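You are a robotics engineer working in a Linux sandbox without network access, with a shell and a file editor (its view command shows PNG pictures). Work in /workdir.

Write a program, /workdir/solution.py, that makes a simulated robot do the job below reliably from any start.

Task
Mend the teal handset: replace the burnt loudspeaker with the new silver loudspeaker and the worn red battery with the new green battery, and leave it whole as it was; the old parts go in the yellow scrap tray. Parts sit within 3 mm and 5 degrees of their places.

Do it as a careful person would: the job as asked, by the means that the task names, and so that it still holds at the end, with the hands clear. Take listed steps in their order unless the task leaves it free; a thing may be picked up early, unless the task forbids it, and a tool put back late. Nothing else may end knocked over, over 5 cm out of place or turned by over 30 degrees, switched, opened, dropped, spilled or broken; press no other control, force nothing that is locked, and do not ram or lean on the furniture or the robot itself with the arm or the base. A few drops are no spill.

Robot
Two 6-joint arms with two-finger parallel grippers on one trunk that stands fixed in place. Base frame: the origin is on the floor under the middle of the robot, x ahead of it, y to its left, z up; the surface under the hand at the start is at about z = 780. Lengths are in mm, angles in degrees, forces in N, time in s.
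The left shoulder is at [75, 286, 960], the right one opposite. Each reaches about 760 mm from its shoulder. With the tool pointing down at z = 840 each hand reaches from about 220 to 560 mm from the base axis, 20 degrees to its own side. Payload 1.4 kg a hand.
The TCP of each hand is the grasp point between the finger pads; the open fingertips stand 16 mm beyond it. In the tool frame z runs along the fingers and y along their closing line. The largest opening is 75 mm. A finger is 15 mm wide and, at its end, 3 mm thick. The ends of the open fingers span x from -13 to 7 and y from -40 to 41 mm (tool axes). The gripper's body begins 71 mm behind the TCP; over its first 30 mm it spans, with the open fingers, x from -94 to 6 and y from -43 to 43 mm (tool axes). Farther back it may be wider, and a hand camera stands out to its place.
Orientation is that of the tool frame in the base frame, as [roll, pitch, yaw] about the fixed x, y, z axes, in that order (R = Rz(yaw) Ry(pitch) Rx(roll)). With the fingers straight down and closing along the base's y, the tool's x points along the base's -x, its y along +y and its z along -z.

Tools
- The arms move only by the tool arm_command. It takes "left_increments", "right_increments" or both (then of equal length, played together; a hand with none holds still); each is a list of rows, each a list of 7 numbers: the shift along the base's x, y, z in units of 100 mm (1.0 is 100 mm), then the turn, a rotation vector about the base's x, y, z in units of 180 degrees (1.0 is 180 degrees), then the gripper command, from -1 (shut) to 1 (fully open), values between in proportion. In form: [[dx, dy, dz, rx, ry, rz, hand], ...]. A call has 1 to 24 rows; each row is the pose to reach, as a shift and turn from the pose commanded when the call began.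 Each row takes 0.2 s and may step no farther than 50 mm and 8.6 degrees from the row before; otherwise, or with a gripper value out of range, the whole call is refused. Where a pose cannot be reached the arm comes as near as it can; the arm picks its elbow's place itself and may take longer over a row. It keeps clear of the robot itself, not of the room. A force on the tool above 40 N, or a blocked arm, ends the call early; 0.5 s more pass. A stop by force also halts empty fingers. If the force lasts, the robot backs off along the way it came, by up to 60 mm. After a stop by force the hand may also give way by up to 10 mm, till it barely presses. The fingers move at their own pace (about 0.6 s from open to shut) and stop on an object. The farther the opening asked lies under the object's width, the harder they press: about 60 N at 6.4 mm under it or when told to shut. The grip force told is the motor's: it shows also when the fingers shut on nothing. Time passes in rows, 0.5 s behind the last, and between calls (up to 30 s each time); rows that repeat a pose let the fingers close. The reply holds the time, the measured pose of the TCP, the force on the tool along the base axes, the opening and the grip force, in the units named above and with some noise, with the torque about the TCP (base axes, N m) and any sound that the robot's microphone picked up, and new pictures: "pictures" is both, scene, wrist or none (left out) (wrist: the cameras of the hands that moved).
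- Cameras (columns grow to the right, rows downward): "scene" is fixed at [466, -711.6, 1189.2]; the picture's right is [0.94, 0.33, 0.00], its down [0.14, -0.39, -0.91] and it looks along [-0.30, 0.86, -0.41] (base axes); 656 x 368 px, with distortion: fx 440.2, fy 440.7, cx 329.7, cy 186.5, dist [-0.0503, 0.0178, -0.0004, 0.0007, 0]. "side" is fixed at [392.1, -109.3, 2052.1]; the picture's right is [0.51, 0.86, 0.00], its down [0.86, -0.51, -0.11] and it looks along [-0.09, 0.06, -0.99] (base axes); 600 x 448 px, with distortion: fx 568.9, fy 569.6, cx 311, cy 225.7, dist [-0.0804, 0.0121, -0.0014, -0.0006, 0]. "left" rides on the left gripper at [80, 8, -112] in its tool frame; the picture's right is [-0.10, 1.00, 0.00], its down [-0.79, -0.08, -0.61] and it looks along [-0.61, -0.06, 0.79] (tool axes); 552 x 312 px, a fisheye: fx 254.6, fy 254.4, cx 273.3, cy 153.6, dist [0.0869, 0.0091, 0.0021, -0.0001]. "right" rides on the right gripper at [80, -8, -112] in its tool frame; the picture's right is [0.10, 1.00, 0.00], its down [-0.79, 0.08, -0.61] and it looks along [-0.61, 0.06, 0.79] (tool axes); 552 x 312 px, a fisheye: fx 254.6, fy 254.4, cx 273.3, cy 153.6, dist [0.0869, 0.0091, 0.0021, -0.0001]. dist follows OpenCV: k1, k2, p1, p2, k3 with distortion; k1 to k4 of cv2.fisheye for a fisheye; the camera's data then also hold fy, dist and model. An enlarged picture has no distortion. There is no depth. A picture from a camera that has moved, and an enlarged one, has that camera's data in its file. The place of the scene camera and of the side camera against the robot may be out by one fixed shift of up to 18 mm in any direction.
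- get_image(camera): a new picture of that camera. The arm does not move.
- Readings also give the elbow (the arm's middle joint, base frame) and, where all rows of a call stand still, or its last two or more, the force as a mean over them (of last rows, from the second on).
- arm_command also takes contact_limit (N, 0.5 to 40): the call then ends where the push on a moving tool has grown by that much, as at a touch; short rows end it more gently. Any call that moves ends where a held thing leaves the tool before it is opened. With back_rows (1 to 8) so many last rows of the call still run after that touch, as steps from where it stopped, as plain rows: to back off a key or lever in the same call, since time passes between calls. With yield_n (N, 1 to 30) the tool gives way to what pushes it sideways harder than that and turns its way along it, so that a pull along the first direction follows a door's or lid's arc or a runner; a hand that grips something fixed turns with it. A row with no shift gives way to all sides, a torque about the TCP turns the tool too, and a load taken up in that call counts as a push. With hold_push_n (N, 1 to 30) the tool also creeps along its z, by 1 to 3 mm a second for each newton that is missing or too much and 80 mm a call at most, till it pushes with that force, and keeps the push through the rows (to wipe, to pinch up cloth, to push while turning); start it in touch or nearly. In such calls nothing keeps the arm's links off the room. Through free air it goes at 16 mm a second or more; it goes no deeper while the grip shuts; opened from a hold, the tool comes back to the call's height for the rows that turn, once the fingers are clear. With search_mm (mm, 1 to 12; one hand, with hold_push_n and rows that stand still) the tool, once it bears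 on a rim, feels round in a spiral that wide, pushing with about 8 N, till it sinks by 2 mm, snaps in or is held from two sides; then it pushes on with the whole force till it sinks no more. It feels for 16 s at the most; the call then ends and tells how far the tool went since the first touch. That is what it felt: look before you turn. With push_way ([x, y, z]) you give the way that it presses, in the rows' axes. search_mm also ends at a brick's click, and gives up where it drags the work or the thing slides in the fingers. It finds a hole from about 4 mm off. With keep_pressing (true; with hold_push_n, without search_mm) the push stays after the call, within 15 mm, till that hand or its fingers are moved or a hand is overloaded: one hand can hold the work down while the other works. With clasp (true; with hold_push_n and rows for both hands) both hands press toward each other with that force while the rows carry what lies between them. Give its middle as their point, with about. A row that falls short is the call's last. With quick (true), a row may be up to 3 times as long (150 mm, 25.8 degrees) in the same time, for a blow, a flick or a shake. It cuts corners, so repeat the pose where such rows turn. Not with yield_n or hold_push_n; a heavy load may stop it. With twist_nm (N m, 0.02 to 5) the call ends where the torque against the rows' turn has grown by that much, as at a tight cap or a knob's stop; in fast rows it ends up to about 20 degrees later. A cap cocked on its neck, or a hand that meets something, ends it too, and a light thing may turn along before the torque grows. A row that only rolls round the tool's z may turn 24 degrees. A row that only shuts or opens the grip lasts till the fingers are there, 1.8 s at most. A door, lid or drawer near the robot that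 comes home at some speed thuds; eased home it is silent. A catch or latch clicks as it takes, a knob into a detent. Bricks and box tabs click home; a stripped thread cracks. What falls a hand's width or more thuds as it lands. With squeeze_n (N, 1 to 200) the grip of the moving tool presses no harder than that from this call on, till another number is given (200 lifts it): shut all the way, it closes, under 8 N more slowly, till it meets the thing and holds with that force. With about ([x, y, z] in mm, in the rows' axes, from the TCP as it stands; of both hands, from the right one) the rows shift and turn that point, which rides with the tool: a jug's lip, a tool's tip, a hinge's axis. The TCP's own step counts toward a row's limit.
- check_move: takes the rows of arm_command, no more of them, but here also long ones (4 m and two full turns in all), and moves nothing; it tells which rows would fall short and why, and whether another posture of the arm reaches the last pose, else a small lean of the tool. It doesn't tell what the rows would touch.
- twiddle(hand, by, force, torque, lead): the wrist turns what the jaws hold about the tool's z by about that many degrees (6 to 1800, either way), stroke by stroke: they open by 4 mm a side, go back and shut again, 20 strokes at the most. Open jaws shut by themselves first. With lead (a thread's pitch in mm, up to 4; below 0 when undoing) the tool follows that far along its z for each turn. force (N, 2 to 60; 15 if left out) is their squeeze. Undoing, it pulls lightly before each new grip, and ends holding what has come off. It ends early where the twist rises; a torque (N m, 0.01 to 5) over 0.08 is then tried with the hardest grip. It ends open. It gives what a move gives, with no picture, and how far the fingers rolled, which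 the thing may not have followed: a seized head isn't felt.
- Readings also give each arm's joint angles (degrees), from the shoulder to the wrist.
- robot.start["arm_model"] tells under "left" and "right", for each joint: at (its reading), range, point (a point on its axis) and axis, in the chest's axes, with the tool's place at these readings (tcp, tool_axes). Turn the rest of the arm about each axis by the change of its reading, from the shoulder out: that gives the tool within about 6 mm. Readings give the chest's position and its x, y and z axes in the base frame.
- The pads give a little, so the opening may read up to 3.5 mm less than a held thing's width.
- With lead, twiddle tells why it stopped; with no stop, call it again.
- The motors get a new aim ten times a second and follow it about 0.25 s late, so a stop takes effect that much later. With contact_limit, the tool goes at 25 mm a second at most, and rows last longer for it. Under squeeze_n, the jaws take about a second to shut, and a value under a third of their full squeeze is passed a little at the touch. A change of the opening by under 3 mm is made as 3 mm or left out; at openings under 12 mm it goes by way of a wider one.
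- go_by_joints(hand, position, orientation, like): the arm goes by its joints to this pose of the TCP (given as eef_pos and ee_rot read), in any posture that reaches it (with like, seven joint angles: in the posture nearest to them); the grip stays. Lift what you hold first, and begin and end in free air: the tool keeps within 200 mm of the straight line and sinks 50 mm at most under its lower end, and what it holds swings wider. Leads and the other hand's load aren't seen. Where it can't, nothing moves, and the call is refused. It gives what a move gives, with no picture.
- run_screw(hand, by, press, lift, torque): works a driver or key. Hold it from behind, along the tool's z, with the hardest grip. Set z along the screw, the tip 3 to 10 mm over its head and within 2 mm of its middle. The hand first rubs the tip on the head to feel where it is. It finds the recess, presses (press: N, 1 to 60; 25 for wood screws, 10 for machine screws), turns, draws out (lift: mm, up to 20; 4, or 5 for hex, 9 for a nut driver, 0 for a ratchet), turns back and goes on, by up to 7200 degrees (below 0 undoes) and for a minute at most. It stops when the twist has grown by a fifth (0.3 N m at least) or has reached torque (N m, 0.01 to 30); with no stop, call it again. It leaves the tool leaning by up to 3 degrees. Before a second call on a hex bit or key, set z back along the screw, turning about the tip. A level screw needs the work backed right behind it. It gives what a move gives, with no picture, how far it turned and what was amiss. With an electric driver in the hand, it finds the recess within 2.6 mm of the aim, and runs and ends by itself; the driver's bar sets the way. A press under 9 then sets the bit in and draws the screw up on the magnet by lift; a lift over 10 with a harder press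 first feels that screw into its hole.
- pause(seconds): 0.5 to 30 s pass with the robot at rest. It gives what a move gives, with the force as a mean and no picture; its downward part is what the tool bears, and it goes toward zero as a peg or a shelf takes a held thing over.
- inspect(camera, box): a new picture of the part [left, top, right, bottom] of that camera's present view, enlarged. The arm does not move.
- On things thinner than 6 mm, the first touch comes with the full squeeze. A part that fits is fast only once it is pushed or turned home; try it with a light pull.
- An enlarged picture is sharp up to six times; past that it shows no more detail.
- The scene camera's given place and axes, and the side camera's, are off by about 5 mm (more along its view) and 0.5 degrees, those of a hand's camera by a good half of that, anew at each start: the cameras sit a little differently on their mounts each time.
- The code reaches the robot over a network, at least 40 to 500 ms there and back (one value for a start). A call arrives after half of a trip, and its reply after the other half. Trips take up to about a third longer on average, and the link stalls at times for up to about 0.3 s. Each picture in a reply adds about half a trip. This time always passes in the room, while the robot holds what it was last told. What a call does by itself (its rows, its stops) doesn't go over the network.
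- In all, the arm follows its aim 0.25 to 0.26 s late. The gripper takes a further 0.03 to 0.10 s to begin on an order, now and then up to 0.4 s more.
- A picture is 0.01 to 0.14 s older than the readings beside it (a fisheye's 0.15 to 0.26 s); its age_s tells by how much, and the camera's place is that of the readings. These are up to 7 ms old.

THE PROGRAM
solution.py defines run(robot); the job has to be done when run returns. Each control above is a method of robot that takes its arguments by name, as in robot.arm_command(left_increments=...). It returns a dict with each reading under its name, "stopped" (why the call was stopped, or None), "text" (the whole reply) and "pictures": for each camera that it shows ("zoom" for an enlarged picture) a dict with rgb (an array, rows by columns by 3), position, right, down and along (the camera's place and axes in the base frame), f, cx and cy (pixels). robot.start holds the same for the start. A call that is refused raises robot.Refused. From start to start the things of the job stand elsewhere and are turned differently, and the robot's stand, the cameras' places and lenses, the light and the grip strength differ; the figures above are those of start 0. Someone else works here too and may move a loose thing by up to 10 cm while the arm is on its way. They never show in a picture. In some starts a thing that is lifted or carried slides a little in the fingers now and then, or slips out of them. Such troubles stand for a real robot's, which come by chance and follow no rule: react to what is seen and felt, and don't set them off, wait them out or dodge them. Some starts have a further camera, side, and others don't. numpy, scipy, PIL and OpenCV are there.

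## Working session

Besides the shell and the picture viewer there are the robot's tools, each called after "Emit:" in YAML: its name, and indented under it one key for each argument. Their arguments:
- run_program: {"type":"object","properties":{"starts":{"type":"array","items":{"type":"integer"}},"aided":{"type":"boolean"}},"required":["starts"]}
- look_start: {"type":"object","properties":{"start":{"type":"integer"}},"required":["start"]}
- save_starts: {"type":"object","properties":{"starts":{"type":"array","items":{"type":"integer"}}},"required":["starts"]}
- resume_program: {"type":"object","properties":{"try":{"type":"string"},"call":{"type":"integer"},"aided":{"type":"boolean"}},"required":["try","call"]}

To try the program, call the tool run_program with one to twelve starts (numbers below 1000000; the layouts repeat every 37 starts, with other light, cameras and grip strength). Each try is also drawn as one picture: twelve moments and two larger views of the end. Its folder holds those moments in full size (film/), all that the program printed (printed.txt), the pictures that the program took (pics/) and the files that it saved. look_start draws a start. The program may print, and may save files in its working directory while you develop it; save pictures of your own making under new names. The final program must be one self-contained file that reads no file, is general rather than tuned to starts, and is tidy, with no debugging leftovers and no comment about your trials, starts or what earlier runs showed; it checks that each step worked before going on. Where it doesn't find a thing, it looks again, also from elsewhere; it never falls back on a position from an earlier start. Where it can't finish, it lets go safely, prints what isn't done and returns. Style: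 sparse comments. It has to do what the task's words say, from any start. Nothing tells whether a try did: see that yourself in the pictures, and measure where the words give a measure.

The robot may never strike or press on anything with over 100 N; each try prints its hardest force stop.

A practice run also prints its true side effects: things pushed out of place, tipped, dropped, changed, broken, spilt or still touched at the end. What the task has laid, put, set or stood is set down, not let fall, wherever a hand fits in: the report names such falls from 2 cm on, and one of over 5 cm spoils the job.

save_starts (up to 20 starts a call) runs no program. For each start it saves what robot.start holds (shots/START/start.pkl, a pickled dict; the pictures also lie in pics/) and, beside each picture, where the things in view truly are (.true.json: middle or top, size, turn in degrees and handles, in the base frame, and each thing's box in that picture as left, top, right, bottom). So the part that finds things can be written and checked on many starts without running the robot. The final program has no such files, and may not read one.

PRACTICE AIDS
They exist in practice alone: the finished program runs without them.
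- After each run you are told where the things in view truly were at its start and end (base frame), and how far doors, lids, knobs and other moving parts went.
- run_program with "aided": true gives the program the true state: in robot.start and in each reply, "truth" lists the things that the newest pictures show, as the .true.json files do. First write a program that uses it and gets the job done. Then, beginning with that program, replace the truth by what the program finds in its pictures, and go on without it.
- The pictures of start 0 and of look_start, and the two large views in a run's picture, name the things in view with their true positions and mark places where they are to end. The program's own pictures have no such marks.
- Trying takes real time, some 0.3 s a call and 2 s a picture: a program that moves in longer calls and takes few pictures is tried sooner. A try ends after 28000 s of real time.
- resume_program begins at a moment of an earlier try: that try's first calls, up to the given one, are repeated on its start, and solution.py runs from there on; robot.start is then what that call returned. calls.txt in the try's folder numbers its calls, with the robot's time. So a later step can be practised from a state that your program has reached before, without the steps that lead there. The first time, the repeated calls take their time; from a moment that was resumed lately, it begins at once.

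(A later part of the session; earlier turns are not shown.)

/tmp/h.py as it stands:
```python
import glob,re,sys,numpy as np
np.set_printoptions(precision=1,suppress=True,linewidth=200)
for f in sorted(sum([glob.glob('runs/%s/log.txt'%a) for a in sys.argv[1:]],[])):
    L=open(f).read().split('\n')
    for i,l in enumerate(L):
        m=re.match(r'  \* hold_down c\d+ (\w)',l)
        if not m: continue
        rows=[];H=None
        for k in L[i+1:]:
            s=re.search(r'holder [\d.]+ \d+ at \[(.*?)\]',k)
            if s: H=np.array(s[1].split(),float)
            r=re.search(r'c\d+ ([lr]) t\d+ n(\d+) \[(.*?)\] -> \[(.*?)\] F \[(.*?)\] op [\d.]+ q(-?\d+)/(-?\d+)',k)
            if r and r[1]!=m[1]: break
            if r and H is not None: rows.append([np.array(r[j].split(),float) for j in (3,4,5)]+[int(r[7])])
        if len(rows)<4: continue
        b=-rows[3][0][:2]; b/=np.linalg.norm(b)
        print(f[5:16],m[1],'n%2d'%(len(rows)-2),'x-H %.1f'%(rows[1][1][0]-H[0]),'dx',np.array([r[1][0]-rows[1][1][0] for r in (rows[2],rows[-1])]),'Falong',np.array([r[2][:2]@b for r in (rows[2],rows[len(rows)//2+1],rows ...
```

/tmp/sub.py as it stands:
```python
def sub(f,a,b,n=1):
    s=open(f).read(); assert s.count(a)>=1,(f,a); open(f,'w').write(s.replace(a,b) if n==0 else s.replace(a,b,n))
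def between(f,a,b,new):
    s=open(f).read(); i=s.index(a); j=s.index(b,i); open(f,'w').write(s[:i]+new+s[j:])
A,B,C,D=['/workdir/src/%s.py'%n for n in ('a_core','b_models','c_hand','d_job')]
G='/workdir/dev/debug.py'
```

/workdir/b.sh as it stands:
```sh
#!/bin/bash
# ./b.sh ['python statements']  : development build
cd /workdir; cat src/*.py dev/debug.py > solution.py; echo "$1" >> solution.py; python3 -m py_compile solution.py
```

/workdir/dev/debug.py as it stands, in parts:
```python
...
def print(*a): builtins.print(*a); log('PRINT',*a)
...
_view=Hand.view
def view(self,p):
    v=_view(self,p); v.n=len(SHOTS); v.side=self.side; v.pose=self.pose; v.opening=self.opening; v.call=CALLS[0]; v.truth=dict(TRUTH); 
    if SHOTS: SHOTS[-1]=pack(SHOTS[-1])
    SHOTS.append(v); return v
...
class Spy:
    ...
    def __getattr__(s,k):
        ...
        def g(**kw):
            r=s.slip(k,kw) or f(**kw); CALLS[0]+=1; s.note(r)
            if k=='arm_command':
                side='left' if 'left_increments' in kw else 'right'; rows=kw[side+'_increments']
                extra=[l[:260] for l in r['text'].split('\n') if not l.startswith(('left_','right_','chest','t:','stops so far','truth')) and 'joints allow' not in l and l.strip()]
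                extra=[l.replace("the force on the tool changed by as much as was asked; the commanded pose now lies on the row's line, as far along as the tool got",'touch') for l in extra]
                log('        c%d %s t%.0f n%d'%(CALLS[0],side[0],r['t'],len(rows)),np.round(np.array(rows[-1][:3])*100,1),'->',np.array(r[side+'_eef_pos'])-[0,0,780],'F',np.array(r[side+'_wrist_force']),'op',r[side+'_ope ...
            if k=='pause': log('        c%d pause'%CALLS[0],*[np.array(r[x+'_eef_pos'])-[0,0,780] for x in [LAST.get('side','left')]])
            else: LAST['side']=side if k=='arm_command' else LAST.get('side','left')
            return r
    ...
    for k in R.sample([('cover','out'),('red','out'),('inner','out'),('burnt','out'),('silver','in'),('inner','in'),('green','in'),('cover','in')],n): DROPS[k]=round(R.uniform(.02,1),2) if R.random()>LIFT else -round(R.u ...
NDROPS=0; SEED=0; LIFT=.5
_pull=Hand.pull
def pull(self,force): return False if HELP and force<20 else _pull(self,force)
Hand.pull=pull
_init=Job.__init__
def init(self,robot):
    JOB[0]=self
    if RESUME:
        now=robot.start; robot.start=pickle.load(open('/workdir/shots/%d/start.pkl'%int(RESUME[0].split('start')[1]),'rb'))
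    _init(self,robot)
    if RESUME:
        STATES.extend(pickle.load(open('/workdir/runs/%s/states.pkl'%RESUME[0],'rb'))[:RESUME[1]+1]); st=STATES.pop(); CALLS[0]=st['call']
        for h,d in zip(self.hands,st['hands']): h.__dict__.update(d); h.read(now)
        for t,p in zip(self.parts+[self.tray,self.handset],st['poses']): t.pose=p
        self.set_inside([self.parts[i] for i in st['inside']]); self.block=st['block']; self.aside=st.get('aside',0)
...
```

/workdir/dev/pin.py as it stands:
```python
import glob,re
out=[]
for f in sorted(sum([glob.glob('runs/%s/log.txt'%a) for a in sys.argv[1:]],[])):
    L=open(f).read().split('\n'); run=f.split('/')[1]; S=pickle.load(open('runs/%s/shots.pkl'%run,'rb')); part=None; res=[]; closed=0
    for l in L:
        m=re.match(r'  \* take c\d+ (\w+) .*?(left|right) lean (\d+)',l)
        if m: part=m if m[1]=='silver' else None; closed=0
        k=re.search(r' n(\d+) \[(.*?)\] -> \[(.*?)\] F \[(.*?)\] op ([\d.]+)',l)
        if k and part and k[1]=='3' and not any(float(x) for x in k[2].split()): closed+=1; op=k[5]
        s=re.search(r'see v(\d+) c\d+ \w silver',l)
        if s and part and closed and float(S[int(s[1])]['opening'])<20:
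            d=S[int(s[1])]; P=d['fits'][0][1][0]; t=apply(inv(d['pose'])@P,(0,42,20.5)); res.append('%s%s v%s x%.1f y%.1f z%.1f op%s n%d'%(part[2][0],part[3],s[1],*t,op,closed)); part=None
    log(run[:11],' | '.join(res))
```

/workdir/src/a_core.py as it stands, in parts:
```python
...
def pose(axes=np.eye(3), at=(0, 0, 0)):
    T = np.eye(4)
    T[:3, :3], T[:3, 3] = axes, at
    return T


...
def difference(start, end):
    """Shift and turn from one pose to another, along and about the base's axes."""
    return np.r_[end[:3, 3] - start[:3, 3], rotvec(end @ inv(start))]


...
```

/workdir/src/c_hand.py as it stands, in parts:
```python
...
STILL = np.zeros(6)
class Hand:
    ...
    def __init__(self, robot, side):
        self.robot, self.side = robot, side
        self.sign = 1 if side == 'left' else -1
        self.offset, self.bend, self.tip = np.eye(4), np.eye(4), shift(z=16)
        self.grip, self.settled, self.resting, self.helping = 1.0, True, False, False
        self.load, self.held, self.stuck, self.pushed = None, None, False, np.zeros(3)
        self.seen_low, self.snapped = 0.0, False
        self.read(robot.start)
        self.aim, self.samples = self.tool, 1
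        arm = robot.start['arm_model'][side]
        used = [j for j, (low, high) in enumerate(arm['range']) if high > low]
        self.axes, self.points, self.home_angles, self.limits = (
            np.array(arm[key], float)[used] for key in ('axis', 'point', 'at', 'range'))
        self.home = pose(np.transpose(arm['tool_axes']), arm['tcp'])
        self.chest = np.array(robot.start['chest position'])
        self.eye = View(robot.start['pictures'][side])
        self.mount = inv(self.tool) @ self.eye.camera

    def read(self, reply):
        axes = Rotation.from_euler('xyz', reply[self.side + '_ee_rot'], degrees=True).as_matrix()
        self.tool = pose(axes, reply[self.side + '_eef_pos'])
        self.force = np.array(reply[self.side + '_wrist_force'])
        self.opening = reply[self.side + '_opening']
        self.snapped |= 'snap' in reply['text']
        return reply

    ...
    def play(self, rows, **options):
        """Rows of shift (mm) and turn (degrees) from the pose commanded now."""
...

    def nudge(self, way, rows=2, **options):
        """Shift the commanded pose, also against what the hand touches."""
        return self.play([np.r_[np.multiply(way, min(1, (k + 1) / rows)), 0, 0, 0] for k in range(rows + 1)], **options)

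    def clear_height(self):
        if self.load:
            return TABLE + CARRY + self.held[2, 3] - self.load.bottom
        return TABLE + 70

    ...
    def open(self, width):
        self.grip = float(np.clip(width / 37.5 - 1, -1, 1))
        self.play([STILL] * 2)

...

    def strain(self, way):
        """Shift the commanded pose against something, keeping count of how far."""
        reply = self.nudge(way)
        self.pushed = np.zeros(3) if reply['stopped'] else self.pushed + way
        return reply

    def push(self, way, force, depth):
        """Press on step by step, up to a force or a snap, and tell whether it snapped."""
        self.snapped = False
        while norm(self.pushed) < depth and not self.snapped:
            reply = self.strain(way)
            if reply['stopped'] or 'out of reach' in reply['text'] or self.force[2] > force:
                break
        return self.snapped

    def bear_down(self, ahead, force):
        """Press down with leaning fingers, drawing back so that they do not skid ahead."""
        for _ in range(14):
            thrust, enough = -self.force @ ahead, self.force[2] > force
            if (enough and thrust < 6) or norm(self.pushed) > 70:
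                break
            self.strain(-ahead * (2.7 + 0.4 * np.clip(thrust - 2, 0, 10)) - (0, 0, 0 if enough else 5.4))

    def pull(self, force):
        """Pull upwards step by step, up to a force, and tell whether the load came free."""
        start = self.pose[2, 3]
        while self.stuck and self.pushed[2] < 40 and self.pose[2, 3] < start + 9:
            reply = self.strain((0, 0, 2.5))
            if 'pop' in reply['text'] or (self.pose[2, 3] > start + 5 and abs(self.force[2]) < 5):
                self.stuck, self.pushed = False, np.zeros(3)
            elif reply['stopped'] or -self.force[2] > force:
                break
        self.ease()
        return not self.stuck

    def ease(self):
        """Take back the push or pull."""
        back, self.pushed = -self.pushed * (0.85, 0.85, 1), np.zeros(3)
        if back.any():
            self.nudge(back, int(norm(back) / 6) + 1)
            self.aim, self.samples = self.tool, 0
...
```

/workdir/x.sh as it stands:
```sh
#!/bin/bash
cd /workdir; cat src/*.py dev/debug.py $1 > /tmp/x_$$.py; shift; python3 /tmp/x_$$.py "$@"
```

Emit:
run_program:
  starts: [79,82,85,86,87,88,89,90]

```text
start 79: the program ran to its end; ended at 564 s after 525 calls; force stops 0; side effects: none; picture: runs/056_start79/film.png
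truly, at the start (base frame, mm): silver loudspeaker middle [348.0, -190.0, 797.0], turned -117.0 degrees; green battery middle [322.0, -241.0, 797.0], turned -117.0 degrees; teal handset middle [410.0, 0.0, 797.0], turned -90.0 degrees; inner frame middle [410.0, 0.0, 805.0], turned -90.0 degrees; teal cover middle [410.0, 0.0, 809.0], turned -90.0 degrees; yellow scrap tray top [405.0, 190.0, 784.0], turned -90.0 degrees; spares block middle [326.0, -219.0, 787.0], turned -117.0 degrees; steel phone holder middle [410.0, 0.0, 789.0], turned -90.0 degrees; yellow scrap tray middle [405.0, 190.0, 790.0], turned -90.0 degrees; speaker board middle [525.0, 0.0, 781.0], turned -90.0 degrees; soldering iron middle [565.0, 126.0, 811.0], turned 0.0 degrees; iron rest middle [565.0, 135.0, 800.0], turned -90.0 degrees
truly, at the end (base frame, mm): silver loudspeaker middle [410.0, 40.0, 800.0], turned -90.0 degrees; green battery middle [410.0, -11.0, 806.0], turned -90.0 degrees; teal handset middle [410.0, -2.0, 797.0], turned -90.0 degrees; inner frame middle [410.0, -2.0, 805.0], turned -90.0 degrees; teal cover middle [410.0, -2.0, 809.0], turned -90.0 degrees; burnt loudspeaker middle [405.0, 227.0, 787.0], turned -90.0 degrees; worn red battery middle [405.0, 175.0, 787.0], turned -90.0 degrees; yellow scrap tray top [405.0, 190.0, 784.0], turned -90.0 degrees; spares block middle [326.0, -219.0, 787.0], turned -117.0 degrees; iron cord middle [552.0, 398.0, 786.0]; yellow scrap tray middle [405.0, 190.0, 790.0], turned -90.0 degrees; SIM adapter middle [632.0, 423.0, 781.0], turned 4.0 degrees; station heat knob middle [649.0, 414.0, 807.0], turned to -120.0 degrees (shut -120.0, open 120.0); plastic card middle [666.0, 456.0, 780.0], turned -178.0 degrees
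truly, parts that move: station heat knob turns from -120 (shut) to 120 (open) degrees: -120 at the start, -120 to -120 on the way, -120 at the end
The handset is mended and the old parts are in the scrap tray.

start 82: the program ran to its end; ended at 771 s after 576 calls; force stops 0; side effects: none; picture: runs/056_start82/film.png
truly, at the start (base frame, mm): silver loudspeaker middle [467.0, -104.0, 797.0], turned -76.0 degrees; green battery middle [481.0, -160.0, 797.0], turned -76.0 degrees; teal handset middle [510.0, 50.0, 797.0], turned -90.0 degrees; inner frame middle [510.0, 50.0, 805.0], turned -90.0 degrees; teal cover middle [510.0, 50.0, 809.0], turned -90.0 degrees; yellow scrap tray top [505.0, 240.0, 784.0], turned -90.0 degrees; yellow scrap tray middle [505.0, 240.0, 790.0], turned -90.0 degrees; steel phone holder middle [510.0, 50.0, 789.0], turned -90.0 degrees; spares block middle [470.0, -140.0, 787.0], turned -76.0 degrees; speaker board middle [625.0, 50.0, 781.0], turned -90.0 degrees; soldering iron middle [665.0, 176.0, 811.0], turned 0.0 degrees; iron rest middle [665.0, 185.0, 800.0], turned -90.0 degrees
truly, at the end (base frame, mm): silver loudspeaker middle [510.0, 92.0, 800.0], turned -90.0 degrees; green battery middle [510.0, 41.0, 806.0], turned -90.0 degrees; teal handset middle [510.0, 50.0, 797.0], turned -90.0 degrees; inner frame middle [510.0, 50.0, 805.0], turned -90.0 degrees; teal cover middle [510.0, 50.0, 809.0], turned -90.0 degrees; burnt loudspeaker middle [506.0, 278.0, 787.0], turned -90.0 degrees; worn red battery middle [505.0, 225.0, 787.0], turned -90.0 degrees; yellow scrap tray top [505.0, 240.0, 784.0], turned -90.0 degrees; yellow scrap tray middle [505.0, 240.0, 790.0], turned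 -90.0 degrees; iron cord middle [652.0, 448.0, 786.0]; spares block middle [470.0, -140.0, 787.0], turned -75.0 degrees
The handset is mended and the old parts are in the scrap tray.

start 85: the program ran to its end; ended at 754 s after 580 calls; force stops 0; side effects: none; picture: runs/056_start85/film.png
truly, at the start (base frame, mm): silver loudspeaker middle [489.0, -123.0, 797.0], turned -82.0 degrees; green battery middle [496.0, -181.0, 797.0], turned -82.0 degrees; teal handset middle [460.0, 50.0, 797.0], turned -90.0 degrees; inner frame middle [460.0, 50.0, 805.0], turned -90.0 degrees; teal cover middle [460.0, 50.0, 809.0], turned -90.0 degrees; yellow scrap tray top [455.0, 240.0, 784.0], turned -90.0 degrees; yellow scrap tray middle [455.0, 240.0, 790.0], turned -90.0 degrees; spares block middle [488.0, -160.0, 787.0], turned -82.0 degrees; steel phone holder middle [460.0, 50.0, 789.0], turned -90.0 degrees; soldering iron middle [615.0, 176.0, 811.0], turned 0.0 degrees; speaker board middle [575.0, 50.0, 781.0], turned -90.0 degrees; iron rest middle [615.0, 185.0, 800.0], turned -90.0 degrees
truly, at the end (base frame, mm): silver loudspeaker middle [460.0, 92.0, 800.0], turned -90.0 degrees; green battery middle [459.0, 40.0, 806.0], turned -90.0 degrees; teal handset middle [460.0, 50.0, 797.0], turned -90.0 degrees; inner frame middle [460.0, 50.0, 805.0], turned -90.0 degrees; teal cover middle [460.0, 50.0, 809.0], turned -90.0 degrees; burnt loudspeaker middle [456.0, 278.0, 787.0], turned -90.0 degrees; worn red battery middle [456.0, 224.0, 787.0], turned -90.0 degrees; yellow scrap tray top [455.0, 240.0, 784.0], turned -90.0 degrees; yellow scrap tray middle [455.0, 240.0, 790.0], turned -90.0 degrees; iron cord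 middle [602.0, 448.0, 786.0]; spares block middle [488.0, -160.0, 787.0], turned -82.0 degrees
truly, parts that move: station heat knob turns from -120 (shut) to 120 (open) degrees: -120 at the start, -120 to -120 on the way, -120 at the end
The handset is mended and the old parts are in the scrap tray.

start 86: the program ran to its end; ended at 632 s after 616 calls; force stops 0; side effects: none; picture: runs/056_start86/film.png
truly, at the start (base frame, mm): silver loudspeaker middle [442.0, -59.0, 797.0], turned -65.0 degrees; green battery middle [466.0, -112.0, 797.0], turned -65.0 degrees; teal handset middle [460.0, 100.0, 797.0], turned -90.0 degrees; inner frame middle [460.0, 100.0, 805.0], turned -90.0 degrees; teal cover middle [460.0, 100.0, 809.0], turned -90.0 degrees; yellow scrap tray top [455.0, 290.0, 784.0], turned -90.0 degrees; yellow scrap tray middle [455.0, 290.0, 790.0], turned -90.0 degrees; steel phone holder middle [460.0, 100.0, 789.0], turned -90.0 degrees; soldering iron middle [615.0, 226.0, 811.0], turned 0.0 degrees; speaker board middle [575.0, 100.0, 781.0], turned -90.0 degrees; iron rest middle [615.0, 235.0, 800.0], turned -90.0 degrees; spares block middle [452.0, -94.0, 787.0], turned -65.0 degrees; iron cord middle [602.0, 498.0, 786.0]; brass wool middle [725.0, 200.0, 794.0]; brass wool pot middle [725.0, 200.0, 795.0], turned -90.0 degrees
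truly, at the end (base frame, mm): silver loudspeaker middle [459.0, 141.0, 800.0], turned -91.0 degrees; green battery middle [460.0, 91.0, 806.0], turned -90.0 degrees; teal handset middle [460.0, 99.0, 797.0], turned -90.0 degrees; inner frame middle [460.0, 99.0, 805.0], turned -90.0 degrees; teal cover middle [460.0, 99.0, 809.0], turned -90.0 degrees; burnt loudspeaker middle [453.0, 317.0, 787.0], turned -89.0 degrees; worn red battery middle [456.0, 270.0, 787.0], turned -90.0 degrees; yellow scrap tray top [455.0, 290.0, 784.0], turned -90.0 degrees; yellow scrap tray middle [455.0, 290.0, 790.0], turned -90.0 degrees; iron cord middle [602.0, 498.0, 786.0]
The handset is mended and the old parts are in the scrap tray.

start 87: the program ran to its end; ended at 683 s after 618 calls; force stops 0; side effects: none; picture: runs/056_start87/film.png
truly, at the start (base frame, mm): silver loudspeaker middle [538.0, -230.0, 797.0], turned -84.0 degrees; green battery middle [545.0, -288.0, 797.0], turned -84.0 degrees; teal handset middle [460.0, -50.0, 797.0], turned -90.0 degrees; inner frame middle [460.0, -50.0, 805.0], turned -90.0 degrees; teal cover middle [460.0, -50.0, 809.0], turned -90.0 degrees; yellow scrap tray top [455.0, 140.0, 784.0], turned -90.0 degrees; yellow scrap tray middle [455.0, 140.0, 790.0], turned -90.0 degrees; steel phone holder middle [460.0, -50.0, 789.0], turned -90.0 degrees; speaker board middle [575.0, -50.0, 781.0], turned -90.0 degrees; soldering iron middle [615.0, 76.0, 811.0], turned 0.0 degrees; iron rest middle [615.0, 85.0, 800.0], turned -90.0 degrees; spares block middle [536.0, -266.0, 787.0], turned -84.0 degrees
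truly, at the end (base frame, mm): silver loudspeaker middle [460.0, -7.0, 800.0], turned -91.0 degrees; green battery middle [460.0, -57.0, 806.0], turned -90.0 degrees; teal handset middle [460.0, -48.0, 797.0], turned -90.0 degrees; inner frame middle [460.0, -48.0, 805.0], turned -90.0 degrees; teal cover middle [460.0, -48.0, 809.0], turned -90.0 degrees; burnt loudspeaker middle [455.0, 177.0, 787.0], turned -81.0 degrees; worn red battery middle [455.0, 128.0, 787.0], turned -90.0 degrees; yellow scrap tray top [456.0, 140.0, 784.0], turned -90.0 degrees; spares block middle [536.0, -267.0, 787.0], turned -84.0 degrees; iron cord middle [602.0, 348.0, 786.0]; yellow scrap tray middle [456.0, 140.0, 790.0], turned -90.0 degrees
truly, parts that move: top drawer slides from 0 (shut) to 273 (open) mm: 0 at the start, 0 to 0 on the way, 0 at the end
The handset is mended and the old parts are in the scrap tray.

start 88: the program ran to its end; ended at 625 s after 561 calls; force stops 0; side effects: none; picture: runs/056_start88/film.png
truly, at the start (base frame, mm): silver loudspeaker middle [429.0, -60.0, 797.0], turned -103.0 degrees; green battery middle [416.0, -117.0, 797.0], turned -103.0 degrees; teal handset middle [360.0, 100.0, 797.0], turned -90.0 degrees; inner frame middle [360.0, 100.0, 805.0], turned -90.0 degrees; teal cover middle [360.0, 100.0, 809.0], turned -90.0 degrees; yellow scrap tray top [355.0, 290.0, 784.0], turned -90.0 degrees; yellow scrap tray middle [355.0, 290.0, 790.0], turned -90.0 degrees; steel phone holder middle [360.0, 100.0, 789.0], turned -90.0 degrees; soldering iron middle [515.0, 226.0, 811.0], turned 0.0 degrees; iron rest middle [515.0, 235.0, 800.0], turned -90.0 degrees; speaker board middle [475.0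, 100.0, 781.0], turned -90.0 degrees; brass wool middle [625.0, 200.0, 794.0]; brass wool pot middle [625.0, 200.0, 795.0], turned -90.0 degrees; iron cord middle [502.0, 498.0, 786.0]; screw dish middle [645.0, 300.0, 787.0], turned -90.0 degrees; spares block middle [415.0, -94.0, 787.0], turned -103.0 degrees
truly, at the end (base frame, mm): silver loudspeaker middle [360.0, 142.0, 800.0], turned -92.0 degrees; green battery middle [360.0, 90.0, 806.0], turned -90.0 degrees; teal handset middle [360.0, 100.0, 797.0], turned -90.0 degrees; inner frame middle [360.0, 100.0, 805.0], turned -90.0 degrees; teal cover middle [360.0, 100.0, 809.0], turned -90.0 degrees; burnt loudspeaker middle [356.0, 325.0, 787.0], turned -90.0 degrees; worn red battery middle [356.0, 275.0, 787.0], turned -90.0 degrees; yellow scrap tray top [355.0, 290.0, 784.0], turned -90.0 degrees; yellow scrap tray middle [355.0, 290.0, 790.0], turned -90.0 degrees; iron cord middle [502.0, 498.0, 786.0]; soldering iron middle [515.0, 226.0, 811.0], turned 0.0 degrees; iron rest middle [515.0, 235.0, 800.0], turned -90.0 degrees; plastic card middle [616.0, 556.0, 780.0], turned -178.0 degrees; soldering station middle [638.0, 494.0, 805.0], turned -148.0 degrees; steel phone holder middle [360.0, 100.0, 789.0], turned -90.0 degrees; spares block middle [415.0, -94.0, 787.0], turned -103.0 degrees
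truly, parts that move: station heat knob turns from -120 (shut) to 120 (open) degrees: -120 at the start, -120 to -120 on the way, -120 at the end; top drawer slides from 0 (shut) to 273 (open) mm: 0 at the start, 0 to 0 on the way, 0 at the end
Trouble: the silver loudspeaker is not where it was.
Trouble: the silver loudspeaker has been moved.
The handset is mended and the old parts are in the scrap tray.

start 89: the program ran to its end; ended at 592 s after 580 calls; force stops 0; side effects: none; picture: runs/056_start89/film.png
truly, at the start (base frame, mm): silver loudspeaker middle [537.0, -236.0, 797.0], turned -86.0 degrees; green battery middle [542.0, -294.0, 797.0], turned -86.0 degrees; teal handset middle [460.0, -50.0, 797.0], turned -90.0 degrees; inner frame middle [460.0, -50.0, 805.0], turned -90.0 degrees; teal cover middle [460.0, -50.0, 809.0], turned -90.0 degrees; yellow scrap tray top [455.0, 140.0, 784.0], turned -90.0 degrees; yellow scrap tray middle [455.0, 140.0, 790.0], turned -90.0 degrees; steel phone holder middle [460.0, -50.0, 789.0], turned -90.0 degrees; soldering iron middle [615.0, 76.0, 811.0], turned 0.0 degrees; speaker board middle [575.0, -50.0, 781.0], turned -90.0 degrees; iron rest middle [615.0, 85.0, 800.0], turned -90.0 degrees; spares block middle [534.0, -272.0, 787.0], turned -86.0 degrees
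truly, at the end (base frame, mm): silver loudspeaker middle [459.0, -7.0, 800.0], turned -90.0 degrees; green battery middle [459.0, -57.0, 806.0], turned -90.0 degrees; teal handset middle [459.0, -49.0, 797.0], turned -90.0 degrees; inner frame middle [459.0, -49.0, 805.0], turned -90.0 degrees; teal cover middle [459.0, -49.0, 809.0], turned -89.0 degrees; burnt loudspeaker middle [449.0, 171.0, 787.0], turned -90.0 degrees; worn red battery middle [456.0, 127.0, 787.0], turned -90.0 degrees; yellow scrap tray top [455.0, 140.0, 784.0], turned -90.0 degrees; spares block middle [534.0, -272.0, 787.0], turned -86.0 degrees; iron cord middle [602.0, 348.0, 786.0]; yellow scrap tray middle [455.0, 140.0, 790.0], turned -90.0 degrees
truly, parts that move: top drawer slides from 0 (shut) to 273 (open) mm: 0 at the start, 0 to 0 on the way, 0 at the end
The handset is mended and the old parts are in the scrap tray.

start 90: the program ran to its end; ended at 589 s after 572 calls; force stops 0; side effects: none; picture: runs/056_start90/film.png
truly, at the start (base frame, mm): silver loudspeaker middle [455.0, -215.0, 797.0], turned -67.0 degrees; green battery middle [477.0, -269.0, 797.0], turned -67.0 degrees; teal handset middle [410.0, -50.0, 797.0], turned -90.0 degrees; inner frame middle [410.0, -50.0, 805.0], turned -90.0 degrees; teal cover middle [410.0, -50.0, 809.0], turned -90.0 degrees; yellow scrap tray top [405.0, 140.0, 784.0], turned -90.0 degrees; yellow scrap tray middle [405.0, 140.0, 790.0], turned -90.0 degrees; steel phone holder middle [410.0, -50.0, 789.0], turned -90.0 degrees; soldering iron middle [565.0, 76.0, 811.0], turned 0.0 degrees; speaker board middle [525.0, -50.0, 781.0], turned -90.0 degrees; iron rest middle [565.0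, 85.0, 800.0], turned -90.0 degrees; spares block middle [463.0, -251.0, 787.0], turned -67.0 degrees; iron cord middle [552.0, 348.0, 786.0]
truly, at the end (base frame, mm): silver loudspeaker middle [410.0, -8.0, 800.0], turned -90.0 degrees; green battery middle [410.0, -59.0, 806.0], turned -90.0 degrees; teal handset middle [410.0, -50.0, 797.0], turned -90.0 degrees; inner frame middle [410.0, -50.0, 805.0], turned -90.0 degrees; teal cover middle [410.0, -50.0, 809.0], turned -90.0 degrees; burnt loudspeaker middle [404.0, 172.0, 787.0], turned -91.0 degrees; worn red battery middle [406.0, 127.0, 787.0], turned -90.0 degrees; yellow scrap tray top [405.0, 140.0, 784.0], turned -90.0 degrees; spares block middle [464.0, -251.0, 787.0], turned -67.0 degrees; iron cord middle [552.0, 348.0, 786.0]; yellow scrap tray middle [405.0, 140.0, 790.0], turned -90.0 degrees; SIM adapter middle [632.0, 373.0, 781.0], turned 4.0 degrees; station heat knob middle [649.0, 364.0, 807.0], turned to -120.0 degrees (shut -120.0, open 120.0); plastic card middle [666.0, 406.0, 780.0], turned -178.0 degrees
truly, parts that move: station heat knob turns from -120 (shut) to 120 (open) degrees: -120 at the start, -120 to -120 on the way, -120 at the end
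The handset is mended and the old parts are in the scrap tray.
```

```bash
cd /workdir && python3 /tmp/h.py '056*'; cat /tmp/s.py | head -20; python3 /tmp/s.py '056*' | cut -c1-220; grep -c "pop, pop" runs/056*/log.txt | tr '\n' ' '; ./x.sh dev/pin.py '056*'
```

```text
056_start79 r n10 x-H -48.5 dx [ 2.5 -0.8] Falong [ 0.1 -3.3 -2.2] Fz 16 q5 -38 -66
056_start82 r n12 x-H -46.8 dx [3.  0.2] Falong [-2.1  1.9  1.6] Fz 12 q5 -35 -62
056_start85 r n12 x-H -47.1 dx [ 2.8 -0.8] Falong [-1.7  1.1 -0.6] Fz 13 q5 -37 -66
056_start86 r n11 x-H -52.5 dx [ 1.  -6.4] Falong [-5.4 -3.3 -1. ] Fz 14 q5 -34 -60
056_start87 l n12 x-H -37.1 dx [ 2.9 -1.6] Falong [-1.7 -0.1  0.1] Fz 13 q5 -39 -68
056_start87 r n11 x-H -52.4 dx [ 1.9 -1.2] Falong [ 0.2 -2.  -3.1] Fz 14 q5 -45 -78
056_start88 r n12 x-H -53.4 dx [1.5 2.3] Falong [-2.3 -1.8 -2.4] Fz 15 q5 -2 -14
056_start88 r n11 x-H -53.1 dx [0.9 2.9] Falong [-1.5 -0.7 -2.5] Fz 16 q5 -1 -14
056_start89 l n12 x-H -41.8 dx [ 2.7 -1. ] Falong [-2.3  1.7  0. ] Fz 13 q5 -40 -69
056_start89 r n12 x-H -44.5 dx [ 2.7 -3.4] Falong [-1.7 -4.  -3.2] Fz 18 q5 -48 -83
056_start90 r n 9 x-H -55.6 dx [1.9 5.4] Falong [-1.9  0.  -4.7] Fz 18 q5 -30 -56
import sys,glob,re,collections
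R=collections.defaultdict(dict)
for f in sorted(sum([glob.glob('runs/%s/log.txt'%a) for a in sys.argv[1:]],[])):
    run=f.split('/')[1]; run=run[:3]+'_'+run[9:]
    for l in open(f):
        s=re.search(r'see v(\d+) c\d+ (\w) (\w+) ([\d.]+) (\d+) at',l)
        if s:
            k=(run,int(s[1])); R[s[3]][k]=max(R[s[3]].get(k,(0,0)),(float(s[4]),int(s[5])))
for n,v in R.items():
    low=sorted((x,k) for k,x in v.items() if x[0]<.86); byrun=collections.OrderedDict()
    for x,k in low: byrun.setdefault(k[0],[]).append((x[0],k[1]))
    print(n,len(v),'<.86:',len(low),' '.join('%s:%d(%.2f x%d)'%(r,a[0][1],a[0][0],len(a)) for r,a in list(byrun.items())[:14]))
handset 487 <.86: 25 056_82:0(0.22 x1) 056_86:0(0.47 x9) 056_90:0(0.48 x2) 056_87:120(0.81 x3) 056_85:123(0.81 x5) 056_89:114(0.84 x3) 056_79:121(0.85 x1) 056_88:112(0.85 x1)
green_battery 140 <.86: 0 
scrap_tray 61 <.86: 8 056_82:11(0.10 x2) 056_89:9(0.14 x3) 056_85:9(0.54 x2) 056_87:53(0.80 x1)
cover 130 <.86: 0 
red_battery 39 <.86: 0 
holder 11 <.86: 0 
inner_frame 134 <.86: 13 056_87:37(0.81 x1) 056_89:36(0.81 x1) 056_86:94(0.82 x11)
burnt_loudspeaker 37 <.86: 0 
silver_loudspeaker 200 <.86: 4 056_88:49(0.00 x3) 056_86:52(0.80 x1)
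runs/056_start79/log.txt:0 runs/056_start82/log.txt:0 runs/056_start85/log.txt:0 runs/056_start86/log.txt:0 runs/056_start87/log.txt:0 runs/056_start88/log.txt:0 runs/056_start89/log.txt:0 runs/056_start90/log.txt:0 056_start79 r2 v47 x0.3 y0.6 z0.7 op18.8 n1
056_start82 r0 v55 x0.2 y0.0 z-3.5 op18.9 n1 | l8 v64 x1.6 y0.2 z2.3 op18.7 n1
056_start85 r0 v49 x-2.1 y-0.3 z-1.2 op18.7 n1 | l0 v59 x-0.7 y-0.3 z0.5 op18.7 n3
056_start86 r0 v50 x0.8 y0.0 z-1.4 op18.8 n1 | l0 v61 x0.4 y-0.6 z1.4 op18.6 n1
056_start87 r4 v62 x0.8 y-0.0 z-0.2 op18.7 n1
056_start88 r0 v47 x-0.4 y0.1 z-1.9 op18.7 n1 | l0 v60 x0.5 y-0.1 z-0.2 op18.7 n1
056_start89 r6 v59 x0.4 y0.6 z1.7 op18.6 n1
056_start90 r0 v53 x0.3 y-0.4 z-0.4 op18.7 n1
```

```bash
cd /workdir && grep -n -A24 "hold_down c[0-9]* right" runs/056_start89/log.txt | cut -c1-150 | grep -v pause; cat > solution.py <<'EOF'
import cv2, numpy as np
from scipy.spatial.transform import Rotation
def run(robot):
    r=robot.pause(seconds=0.5)
    for s in ('left','right'):
        R=Rotation.from_euler('xyz',r[s+'_ee_rot'],degrees=True).as_matrix(); print(s,r[s+'_eef_pos'],R[:,2].round(2),R[:,0].round(2),r[s+'_joint angles'],r[s+'_elbow'])
    r=robot.inspect(camera='scene',box=[130,60,480,300]); cv2.imwrite('a.png',r['pictures']['zoom']['rgb'][...,::-1])
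EOF
```

```text
224:  * hold_down c181 right 16
225-        c182 r t215 n13 [ 88.4 410.7 -99.6] -> [356.1 -68.9  90.6] F [-1.3 -0.9  0.6] op 0.0 q155/-38
227-      see v35 c184 r holder 0.99 194 at [450.34 -49.25  15.92] [ 0.34  0.13 -2.11] moved [ 0.74 -6.37  3.19]
228-        c185 r t218 n2 [ 43.   25.1 -35.4] -> [398.2 -42.7  54.3] F [-1.7 -1.   1.5] op 0.0 q145/-45
230-        c187 r t220 n3 [  7.1   3.8 -15.8] -> [405.8 -40.4  39.5] F [ 0.6 -0.5  1.7] op 0.0 q143/-48
232-        c189 r t222 n3 [ 0.  0. -8.] -> [408.5 -38.3  37.2] F [-1.3 -1.2  3.8] op 0.0 q143/-51
233-        c190 r t223 n3 [-2.3 -1.5 -5.4] -> [409.1 -37.5  36.4] F [-0.7  0.   4.8] op 0.0 q143/-54
234-        c191 r t225 n3 [-2.3 -1.5 -5.4] -> [409.5 -36.9  35.6] F [-3.5 -2.4  7.1] op 0.0 q144/-57
235-        c192 r t226 n3 [-3.  -2.  -5.4] -> [408.8 -37.3  35.2] F [-1.6 -1.   8.4] op 0.0 q144/-60
236-        c193 r t227 n3 [-2.3 -1.5 -5.4] -> [408.  -37.8  34.6] F [-2.3 -1.1  9.1] op 0.0 q145/-63
237-        c194 r t228 n3 [-2.4 -1.6 -5.4] -> [407.6 -38.2  33.7] F [-2.3 -0.5  9.4] op 0.0 q146/-66
238-        c195 r t229 n3 [-2.3 -1.5 -5.4] -> [407.1 -38.1  32.5] F [-3.9 -1.4 11.5] op 0.0 q146/-69
239-        c196 r t231 n3 [-2.9 -1.9 -5.4] -> [406.1 -38.5  31.3] F [-1.7  0.7 11.1] op 0.0 q146/-72
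240-        c197 r t232 n3 [-2.3 -1.5 -5.4] -> [405.6 -38.8  30.3] F [-2.4 -0.7 11.5] op 0.0 q146/-75
241-        c198 r t233 n3 [-2.4 -1.6 -5.4] -> [404.2 -38.3  29.5] F [-1.  -0.8 12.6] op 0.0 q147/-77
242-        c199 r t234 n3 [-2.3 -1.5 -5.4] -> [404.3 -38.8  28.9] F [-2.7 -1.2 15. ] op 0.0 q147/-80
243-        c200 r t235 n3 [-2.6 -1.7 -5.4] -> [402.4 -39.9  27.4] F [-2.2 -2.5 18. ] op 0.0 q147/-83
244-        c201 l t237 n3 [0.  0.  2.5] -> [459.7 -37.1  43.8] F [-0.6  1.3 -3.6] op 48.4 q46/62
245-        c202 l t238 n3 [0.  0.  2.5] -> [460.  -37.4  44.2] F [-3.1  3.7 -6. ] op 48.4 q45/62
246-        c203 l t239 n3 [0.  0.  2.5] -> [460.  -37.1  44.8] F [-4.4  2.2 -9.1] op 48.4 q45/62
247-        c204 l t240 n3 [0.  0.  2.5] -> [460.2 -37.   45.1] F [ -6.6   4.9 -10.8] op 48.4 q45/62
248-        c205 l t241 n3 [0.  0.  2.5] -> [460.2 -36.9  54.3] F [ 0.9 -0.7 -1.1] op 48.6 q44/64  > heard: pop
```

Emit:
resume_program:
  try: "056_start89"
  call: 200

```text
start 89: the program ran to its end; ended at 237 s after 2 calls; force stops 0; side effects: phone vice is still touched; teal phone is still touched; inner frame is still touched; teal cover is still touched; picture: runs/057_start89/film.png
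truly, at the start (base frame, mm): silver loudspeaker middle [537.0, -236.0, 797.0], turned -86.0 degrees; green battery middle [542.0, -294.0, 797.0], turned -86.0 degrees; teal handset middle [460.0, -50.0, 797.0], turned -90.0 degrees; inner frame middle [460.0, -50.0, 805.0], turned -90.0 degrees; teal cover middle [460.0, -50.0, 809.0], turned -90.0 degrees; yellow scrap tray top [455.0, 140.0, 784.0], turned -90.0 degrees; yellow scrap tray middle [455.0, 140.0, 790.0], turned -90.0 degrees; steel phone holder middle [460.0, -50.0, 789.0], turned -90.0 degrees; soldering iron middle [615.0, 76.0, 811.0], turned 0.0 degrees; speaker board middle [575.0, -50.0, 781.0], turned -90.0 degrees; iron rest middle [615.0, 85.0, 800.0], turned -90.0 degrees; spares block middle [534.0, -272.0, 787.0], turned -86.0 degrees
truly, at the end (base frame, mm): silver loudspeaker middle [537.0, -236.0, 797.0], turned -86.0 degrees; green battery middle [542.0, -294.0, 797.0], turned -86.0 degrees; teal handset middle [459.0, -49.0, 797.0], turned -90.0 degrees; inner frame middle [459.0, -49.0, 805.0], turned -90.0 degrees; teal cover middle [358.0, 6.0, 784.0], turned -90.0 degrees; worn red battery middle [456.0, 127.0, 787.0], turned -90.0 degrees; yellow scrap tray top [455.0, 140.0, 784.0], turned -90.0 degrees; steel phone holder middle [459.0, -49.0, 789.0], turned -90.0 degrees; speaker board middle [575.0, -50.0, 781.0], turned -90.0 degrees; yellow scrap tray middle [455.0, 140.0, 790.0], turned -90.0 degrees; iron rest middle [615.0, 85.0, 800.0], turned -90.0 degrees; soldering iron middle [615.0, 76.0, 811.0], turned 0.0 degrees; spares block middle [534.0, -272.0, 787.0], turned -86.0 degrees; brass wool middle [725.0, 50.0, 794.0]; brass wool pot middle [725.0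, 50.0, 795.0], turned -90.0 degrees; new speaker middle [775.0, -65.0, 782.0], turned -90.0 degrees
truly, parts that move: top drawer slides from 0 (shut) to 273 (open) mm: 0 at the start, 0 to 0 on the way, 0 at the end
left [459.6, -37.2, 823.5] [-0.02 -0.31 -0.95] [ 0.02  0.95 -0.31] [39.1, 61.8, 0.0, 45.8, 61.5, 75.3, -50.6] [256.0, 140.2, 1084.9]
right [402.5, -39.7, 807.1] [ 0.78  0.53 -0.34] [ 0.56 -0.83 -0.02] [47.9, 46.2, 0.0, 147.2, -82.9, 102.9, -84.1] [200.9, -143.8, 1142.9]
```

```bash
cd /workdir && cp runs/057_start89/a.png /tmp/a.png
```

```text
(no output)
```

View /tmp/a.png

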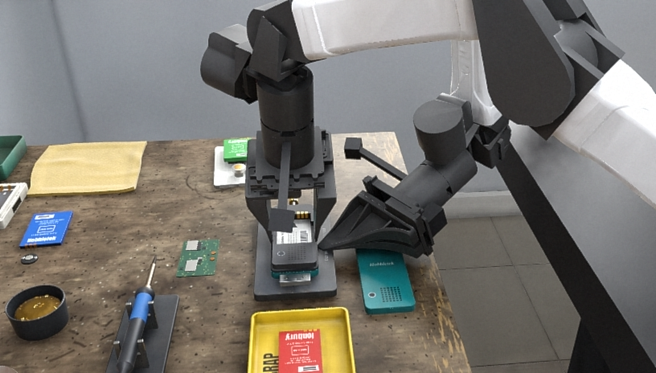

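```bash
cd /workdir && cat > /tmp/e.py <<'EOF'
exec(open('/tmp/sub.py').read())
sub(C,"self.pushed = None, None, False, np.zeros(3)","self.pushed = None, None, False, STILL")
between(C,"    def nudge(self","    def clear_height",'''    def nudge(self, way, rows=2, **options):
        """Shift the commanded pose, also against what the hand touches."""
        way = np.r_[way, STILL][:6]
        return self.play([way * min(1, (k + 1) / rows) for k in range(rows + 1)], **options)

''')
between(C,"    def strain(self","    def view(",'''    def strain(self, way):
        """Nudge against something, keeping count of how far."""
        reply = self.nudge(way)
        self.pushed = STILL if reply['stopped'] else self.pushed + np.r_[way, STILL][:6]
        return reply

    def push(self, way, force, depth):
        """Press on step by step, up to a force or a snap, and tell whether it snapped."""
        self.snapped = False
        while norm(self.pushed) < depth and not self.snapped:
            reply = self.strain(way)
            if reply['stopped'] or 'out of reach' in reply['text'] or self.force[2] > force:
                break
        return self.snapped

    def bear_down(self, ahead, force):
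        """Press down with leaning fingers, so that they do not skid and the soft wrist does not sag."""
        start = self.tool
        for _ in range(15):
            thrust, enough = -self.force @ ahead, self.force[2] > force
            if enough and thrust < 6:
                break
            back = 3.3 + 0.4 * np.clip(thrust - 1, -4, 10)
            self.strain(np.r_[-back * ahead - (0, 0, 0 if enough else 5), difference(self.tool, start)[3:].clip(-2, 2)])

    def pull(self, force):
        """Pull upwards step by step, up to a force, and tell whether the load came free."""
        start = self.pose[2, 3]
        while self.stuck and self.pushed[2] < 40 and self.pose[2, 3] < start + 9:
            reply = self.strain((0, 0, 2.5))
            if 'pop' in reply['text'] or (self.pose[2, 3] > start + 5 and abs(self.force[2]) < 5):
                self.stuck, self.pushed = False, STILL
            elif reply['stopped'] or -self.force[2] > force:
                break
        self.ease()
        return not self.stuck

    def ease(self):
        """Take back the push or pull."""
        back, self.pushed = -self.pushed * (0.85, 0.85, 1, 1, 1, 1), STILL
        if back.any():
            self.nudge(back, int(norm(back) / 6) + 1)
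            self.aim, self.samples = self.tool, 0

''')
sub(G,"""'q%.0f/%.0f'%tuple(r[side+'_joint angles'][3:5]),""","""'q%.0f/%.0f'%tuple(r[side+'_joint angles'][3:5]),'L%.0f'%np.degrees(np.arccos(-Rotation.from_euler('xyz',r[side+'_ee_rot'],degrees=True).as_matrix()[2,2])),""")
sub(G,"NDROPS=0;","HALT=False; NDROPS=0;")
sub(G,"def pull(self,force): return False if HELP and force<20 else _pull(self,force)","""def pull(self,force):
    if HALT and force>20:
        r=self.robot.inspect(camera='scene',box=[130,60,480,300]); cv2.imwrite('a.png',r['pictures']['zoom']['rgb'][...,::-1]); raise KeyError('halt')
    return False if HELP and force<20 else _pull(self,force)""")
EOF
python3 /tmp/e.py; grep "^STEP [46]" runs/056_start8[79]/log.txt runs/056_start90/log.txt runs/056_start88/log.txt; ls shots | tr '\n' ' '
```

```text
runs/056_start87/log.txt:STEP 4 call 46
runs/056_start87/log.txt:STEP 6 call 176
runs/056_start89/log.txt:STEP 4 call 48
runs/056_start89/log.txt:STEP 6 call 160
runs/056_start90/log.txt:STEP 4 call 48
runs/056_start90/log.txt:STEP 6 call 123
runs/056_start88/log.txt:STEP 4 call 44
runs/056_start88/log.txt:STEP 6 call 141
0 1 10 11 12 13 14 15 16 17 18 19 2 20 21 22 23 3 4 5 6 7 8 9 
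```

Emit:
save_starts:
  starts: [87,88,89,90]

```text
shots/87: start.pkl, pics/000_scene.true.json, pics/000_right.true.json, pics/000_left.true.json, pics/000_side.true.json
shots/88: start.pkl, pics/000_scene.true.json, pics/000_right.true.json, pics/000_left.true.json, pics/000_side.true.json
shots/89: start.pkl, pics/000_scene.true.json, pics/000_right.true.json, pics/000_left.true.json, pics/000_side.true.json
shots/90: start.pkl, pics/000_scene.true.json, pics/000_right.true.json, pics/000_left.true.json, pics/000_side.true.json
```

```bash
cd /workdir && sed -i "s/for h,d in zip(self.hands,st\['hands'\]): h.__dict__.update(d); h.read(now)/for h,d in zip(self.hands,st['hands']): h.__dict__.update(d); h.read(now); h.pushed=STILL/" dev/debug.py && ./b.sh 'TRIES=1; HELP=True; HALT=True; RESUME=("056_start89",6); STOP=7'
```

```text
(no output)
```

Emit:
resume_program:
  try: "056_start89"
  call: 160

```text
start 89: the program ran to its end; ended at 226 s after 32 calls; force stops 0; side effects: phone vice is still touched; inner frame is still touched; picture: runs/059_start89/film.png
truly, at the start (base frame, mm): silver loudspeaker middle [537.0, -236.0, 797.0], turned -86.0 degrees; green battery middle [542.0, -294.0, 797.0], turned -86.0 degrees; teal handset middle [460.0, -50.0, 797.0], turned -90.0 degrees; inner frame middle [460.0, -50.0, 805.0], turned -90.0 degrees; teal cover middle [460.0, -50.0, 809.0], turned -90.0 degrees; yellow scrap tray top [455.0, 140.0, 784.0], turned -90.0 degrees; yellow scrap tray middle [455.0, 140.0, 790.0], turned -90.0 degrees; steel phone holder middle [460.0, -50.0, 789.0], turned -90.0 degrees; soldering iron middle [615.0, 76.0, 811.0], turned 0.0 degrees; speaker board middle [575.0, -50.0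, 781.0], turned -90.0 degrees; iron rest middle [615.0, 85.0, 800.0], turned -90.0 degrees; spares block middle [534.0, -272.0, 787.0], turned -86.0 degrees
truly, at the end (base frame, mm): silver loudspeaker middle [537.0, -236.0, 797.0], turned -86.0 degrees; green battery middle [542.0, -294.0, 797.0], turned -86.0 degrees; teal handset middle [460.0, -49.0, 797.0], turned -90.0 degrees; inner frame middle [460.0, -49.0, 805.0], turned -90.0 degrees; teal cover middle [358.0, 6.0, 784.0], turned -90.0 degrees; worn red battery middle [456.0, 127.0, 787.0], turned -90.0 degrees; yellow scrap tray top [455.0, 140.0, 784.0], turned -90.0 degrees; steel phone holder middle [460.0, -49.0, 789.0], turned -90.0 degrees; speaker board middle [575.0, -50.0, 781.0], turned -90.0 degrees; yellow scrap tray middle [455.0, 140.0, 790.0], turned -90.0 degrees; iron rest middle [615.0, 85.0, 800.0], turned -90.0 degrees; soldering iron middle [615.0, 76.0, 811.0], turned 0.0 degrees; spares block middle [534.0, -272.0, 787.0], turned -86.0 degrees; brass wool middle [725.0, 50.0, 794.0]; brass wool pot middle [725.0, 50.0, 795.0], turned -90.0 degrees; new speaker middle [775.0, -65.0, 782.0], turned -90.0 degrees
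truly, parts that move: top drawer slides from 0 (shut) to 273 (open) mm: 0 at the start, 0 to 0 on the way, 0 at the end
 File "solution.py", line 1021, in take
    self.pull_off(hand)
    ~~~~~~~~~~~~~^^^^^^
  File "solution.py", line 1351, in g
    return f(self,*a,**k)
  File "solution.py", line 1101, in pull_off
    if not hand.pull(36):
           ~~~~~~~~~^^^^
  File "solution.py", line 1412, in pull
    r=self.robot.inspect(camera='scene',box=[130,60,480,300]); cv2.imwrite('a.png',r['pictures']['zoom']['rgb'][...,::-1]); raise KeyError('halt')
                                                                                                                            ^^^^^^^^^^^^^^^^^^^^^^
KeyError: 'halt'
```

```bash
cd /workdir && grep -A24 "hold_down" runs/058_start89/log.txt | cut -c1-150 | grep -v pause; cp runs/058_start89/a.png /tmp/a.png
```

```text
grep: runs/058_start89/log.txt: No such file or directory
cp: cannot stat 'runs/058_start89/a.png': No such file or directory
```

View /tmp/a.png

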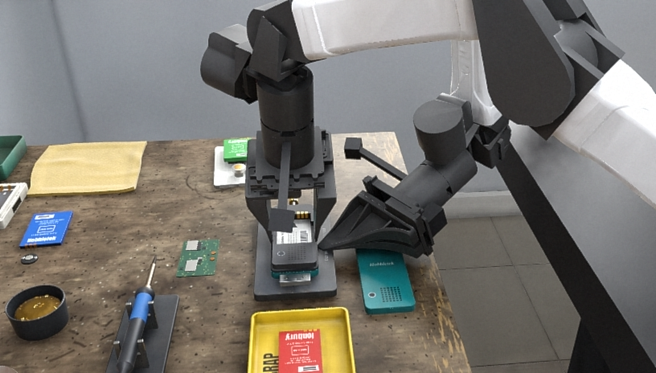

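```bash
cd /workdir && grep -A24 "hold_down" runs/059_start89/log.txt | cut -c1-150 | grep -v pause; cp runs/059_start89/a.png /tmp/a.png
```

```text
  * hold_down c173 right 16
        c174 r t207 n13 [ 88.  410.4 -99.6] -> [354.7 -70.3  90.5] F [-0.8 -0.8  1. ] op 0.0 q156/-38 L56
      see v4 c176 r holder 0.99 194 at [450.75 -49.69  15.69] [ 0.37  0.2  -2.08] moved [ 1.51 -6.2   3.18]
        c177 r t209 n2 [ 44.2  25.3 -35.5] -> [401.  -44.9  54.2] F [-0.4  1.5  2.6] op 0.0 q145/-45 L56
        c179 r t212 n3 [  6.3   4.4 -15.9] -> [405.8 -40.4  38.7] F [-1.3 -0.8  1.1] op 0.0 q143/-48 L56
        c181 r t214 n3 [ 0.  0. -8.] -> [409.4 -38.6  37.1] F [-3.  -0.9  3.6] op 0.0 q143/-51 L57
        c182 r t215 n3 [-3.4 -2.2 -5. ] -> [407.8 -38.3  36.6] F [0.6 0.7 2.3] op 0.0 q144/-54 L58
        c183 r t216 n3 [-2.1 -1.4 -5. ] -> [408.6 -38.1  35.8] F [-1.9 -1.7  5.6] op 0.0 q144/-55 L59
        c184 r t218 n3 [-3.3 -2.1 -5. ] -> [408.2 -37.7  35.5] F [-0.9 -0.4  6.2] op 0.0 q144/-54 L59
        c185 r t219 n3 [-2.7 -1.8 -5. ] -> [407.9 -36.9  35. ] F [-1.7 -1.5  8.7] op 0.0 q143/-54 L58
        c186 r t220 n3 [-3.2 -2.1 -5. ] -> [407.8 -37.4  34.5] F [-1.1 -2.1  9.1] op 0.0 q144/-54 L59
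        c187 r t221 n3 [-3.1 -2.  -5. ] -> [406.8 -37.4  33.5] F [-1.9 -1.4 11.1] op 0.0 q144/-54 L59
        c188 r t222 n3 [-3.2 -2.1 -5. ] -> [406.4 -37.6  32.7] F [-2.3 -1.5 11.7] op 0.0 q144/-54 L58
        c189 r t224 n3 [-3.3 -2.2 -5. ] -> [406.4 -37.6  32. ] F [-4.2 -3.1 14.8] op 0.0 q144/-54 L58
        c190 r t225 n3 [-4.2 -2.7 -5. ] -> [404.3 -37.   30.6] F [ 1.1  0.  13.2] op 0.0 q144/-56 L59
        c191 r t226 n3 [-2.1 -1.4 -5. ] -> [406.4 -37.6  31.1] F [-5.  -3.3 18.1] op 0.0 q144/-55 L59
Traceback (most recent call last):
  File "solution.py", line 1433, in run
    try: _run(Spy(robot))
         ~~~~^^^^^^^^^^^^
  File "solution.py", line 1292, in run
    done[name] = job.persist(step, *arguments)
```

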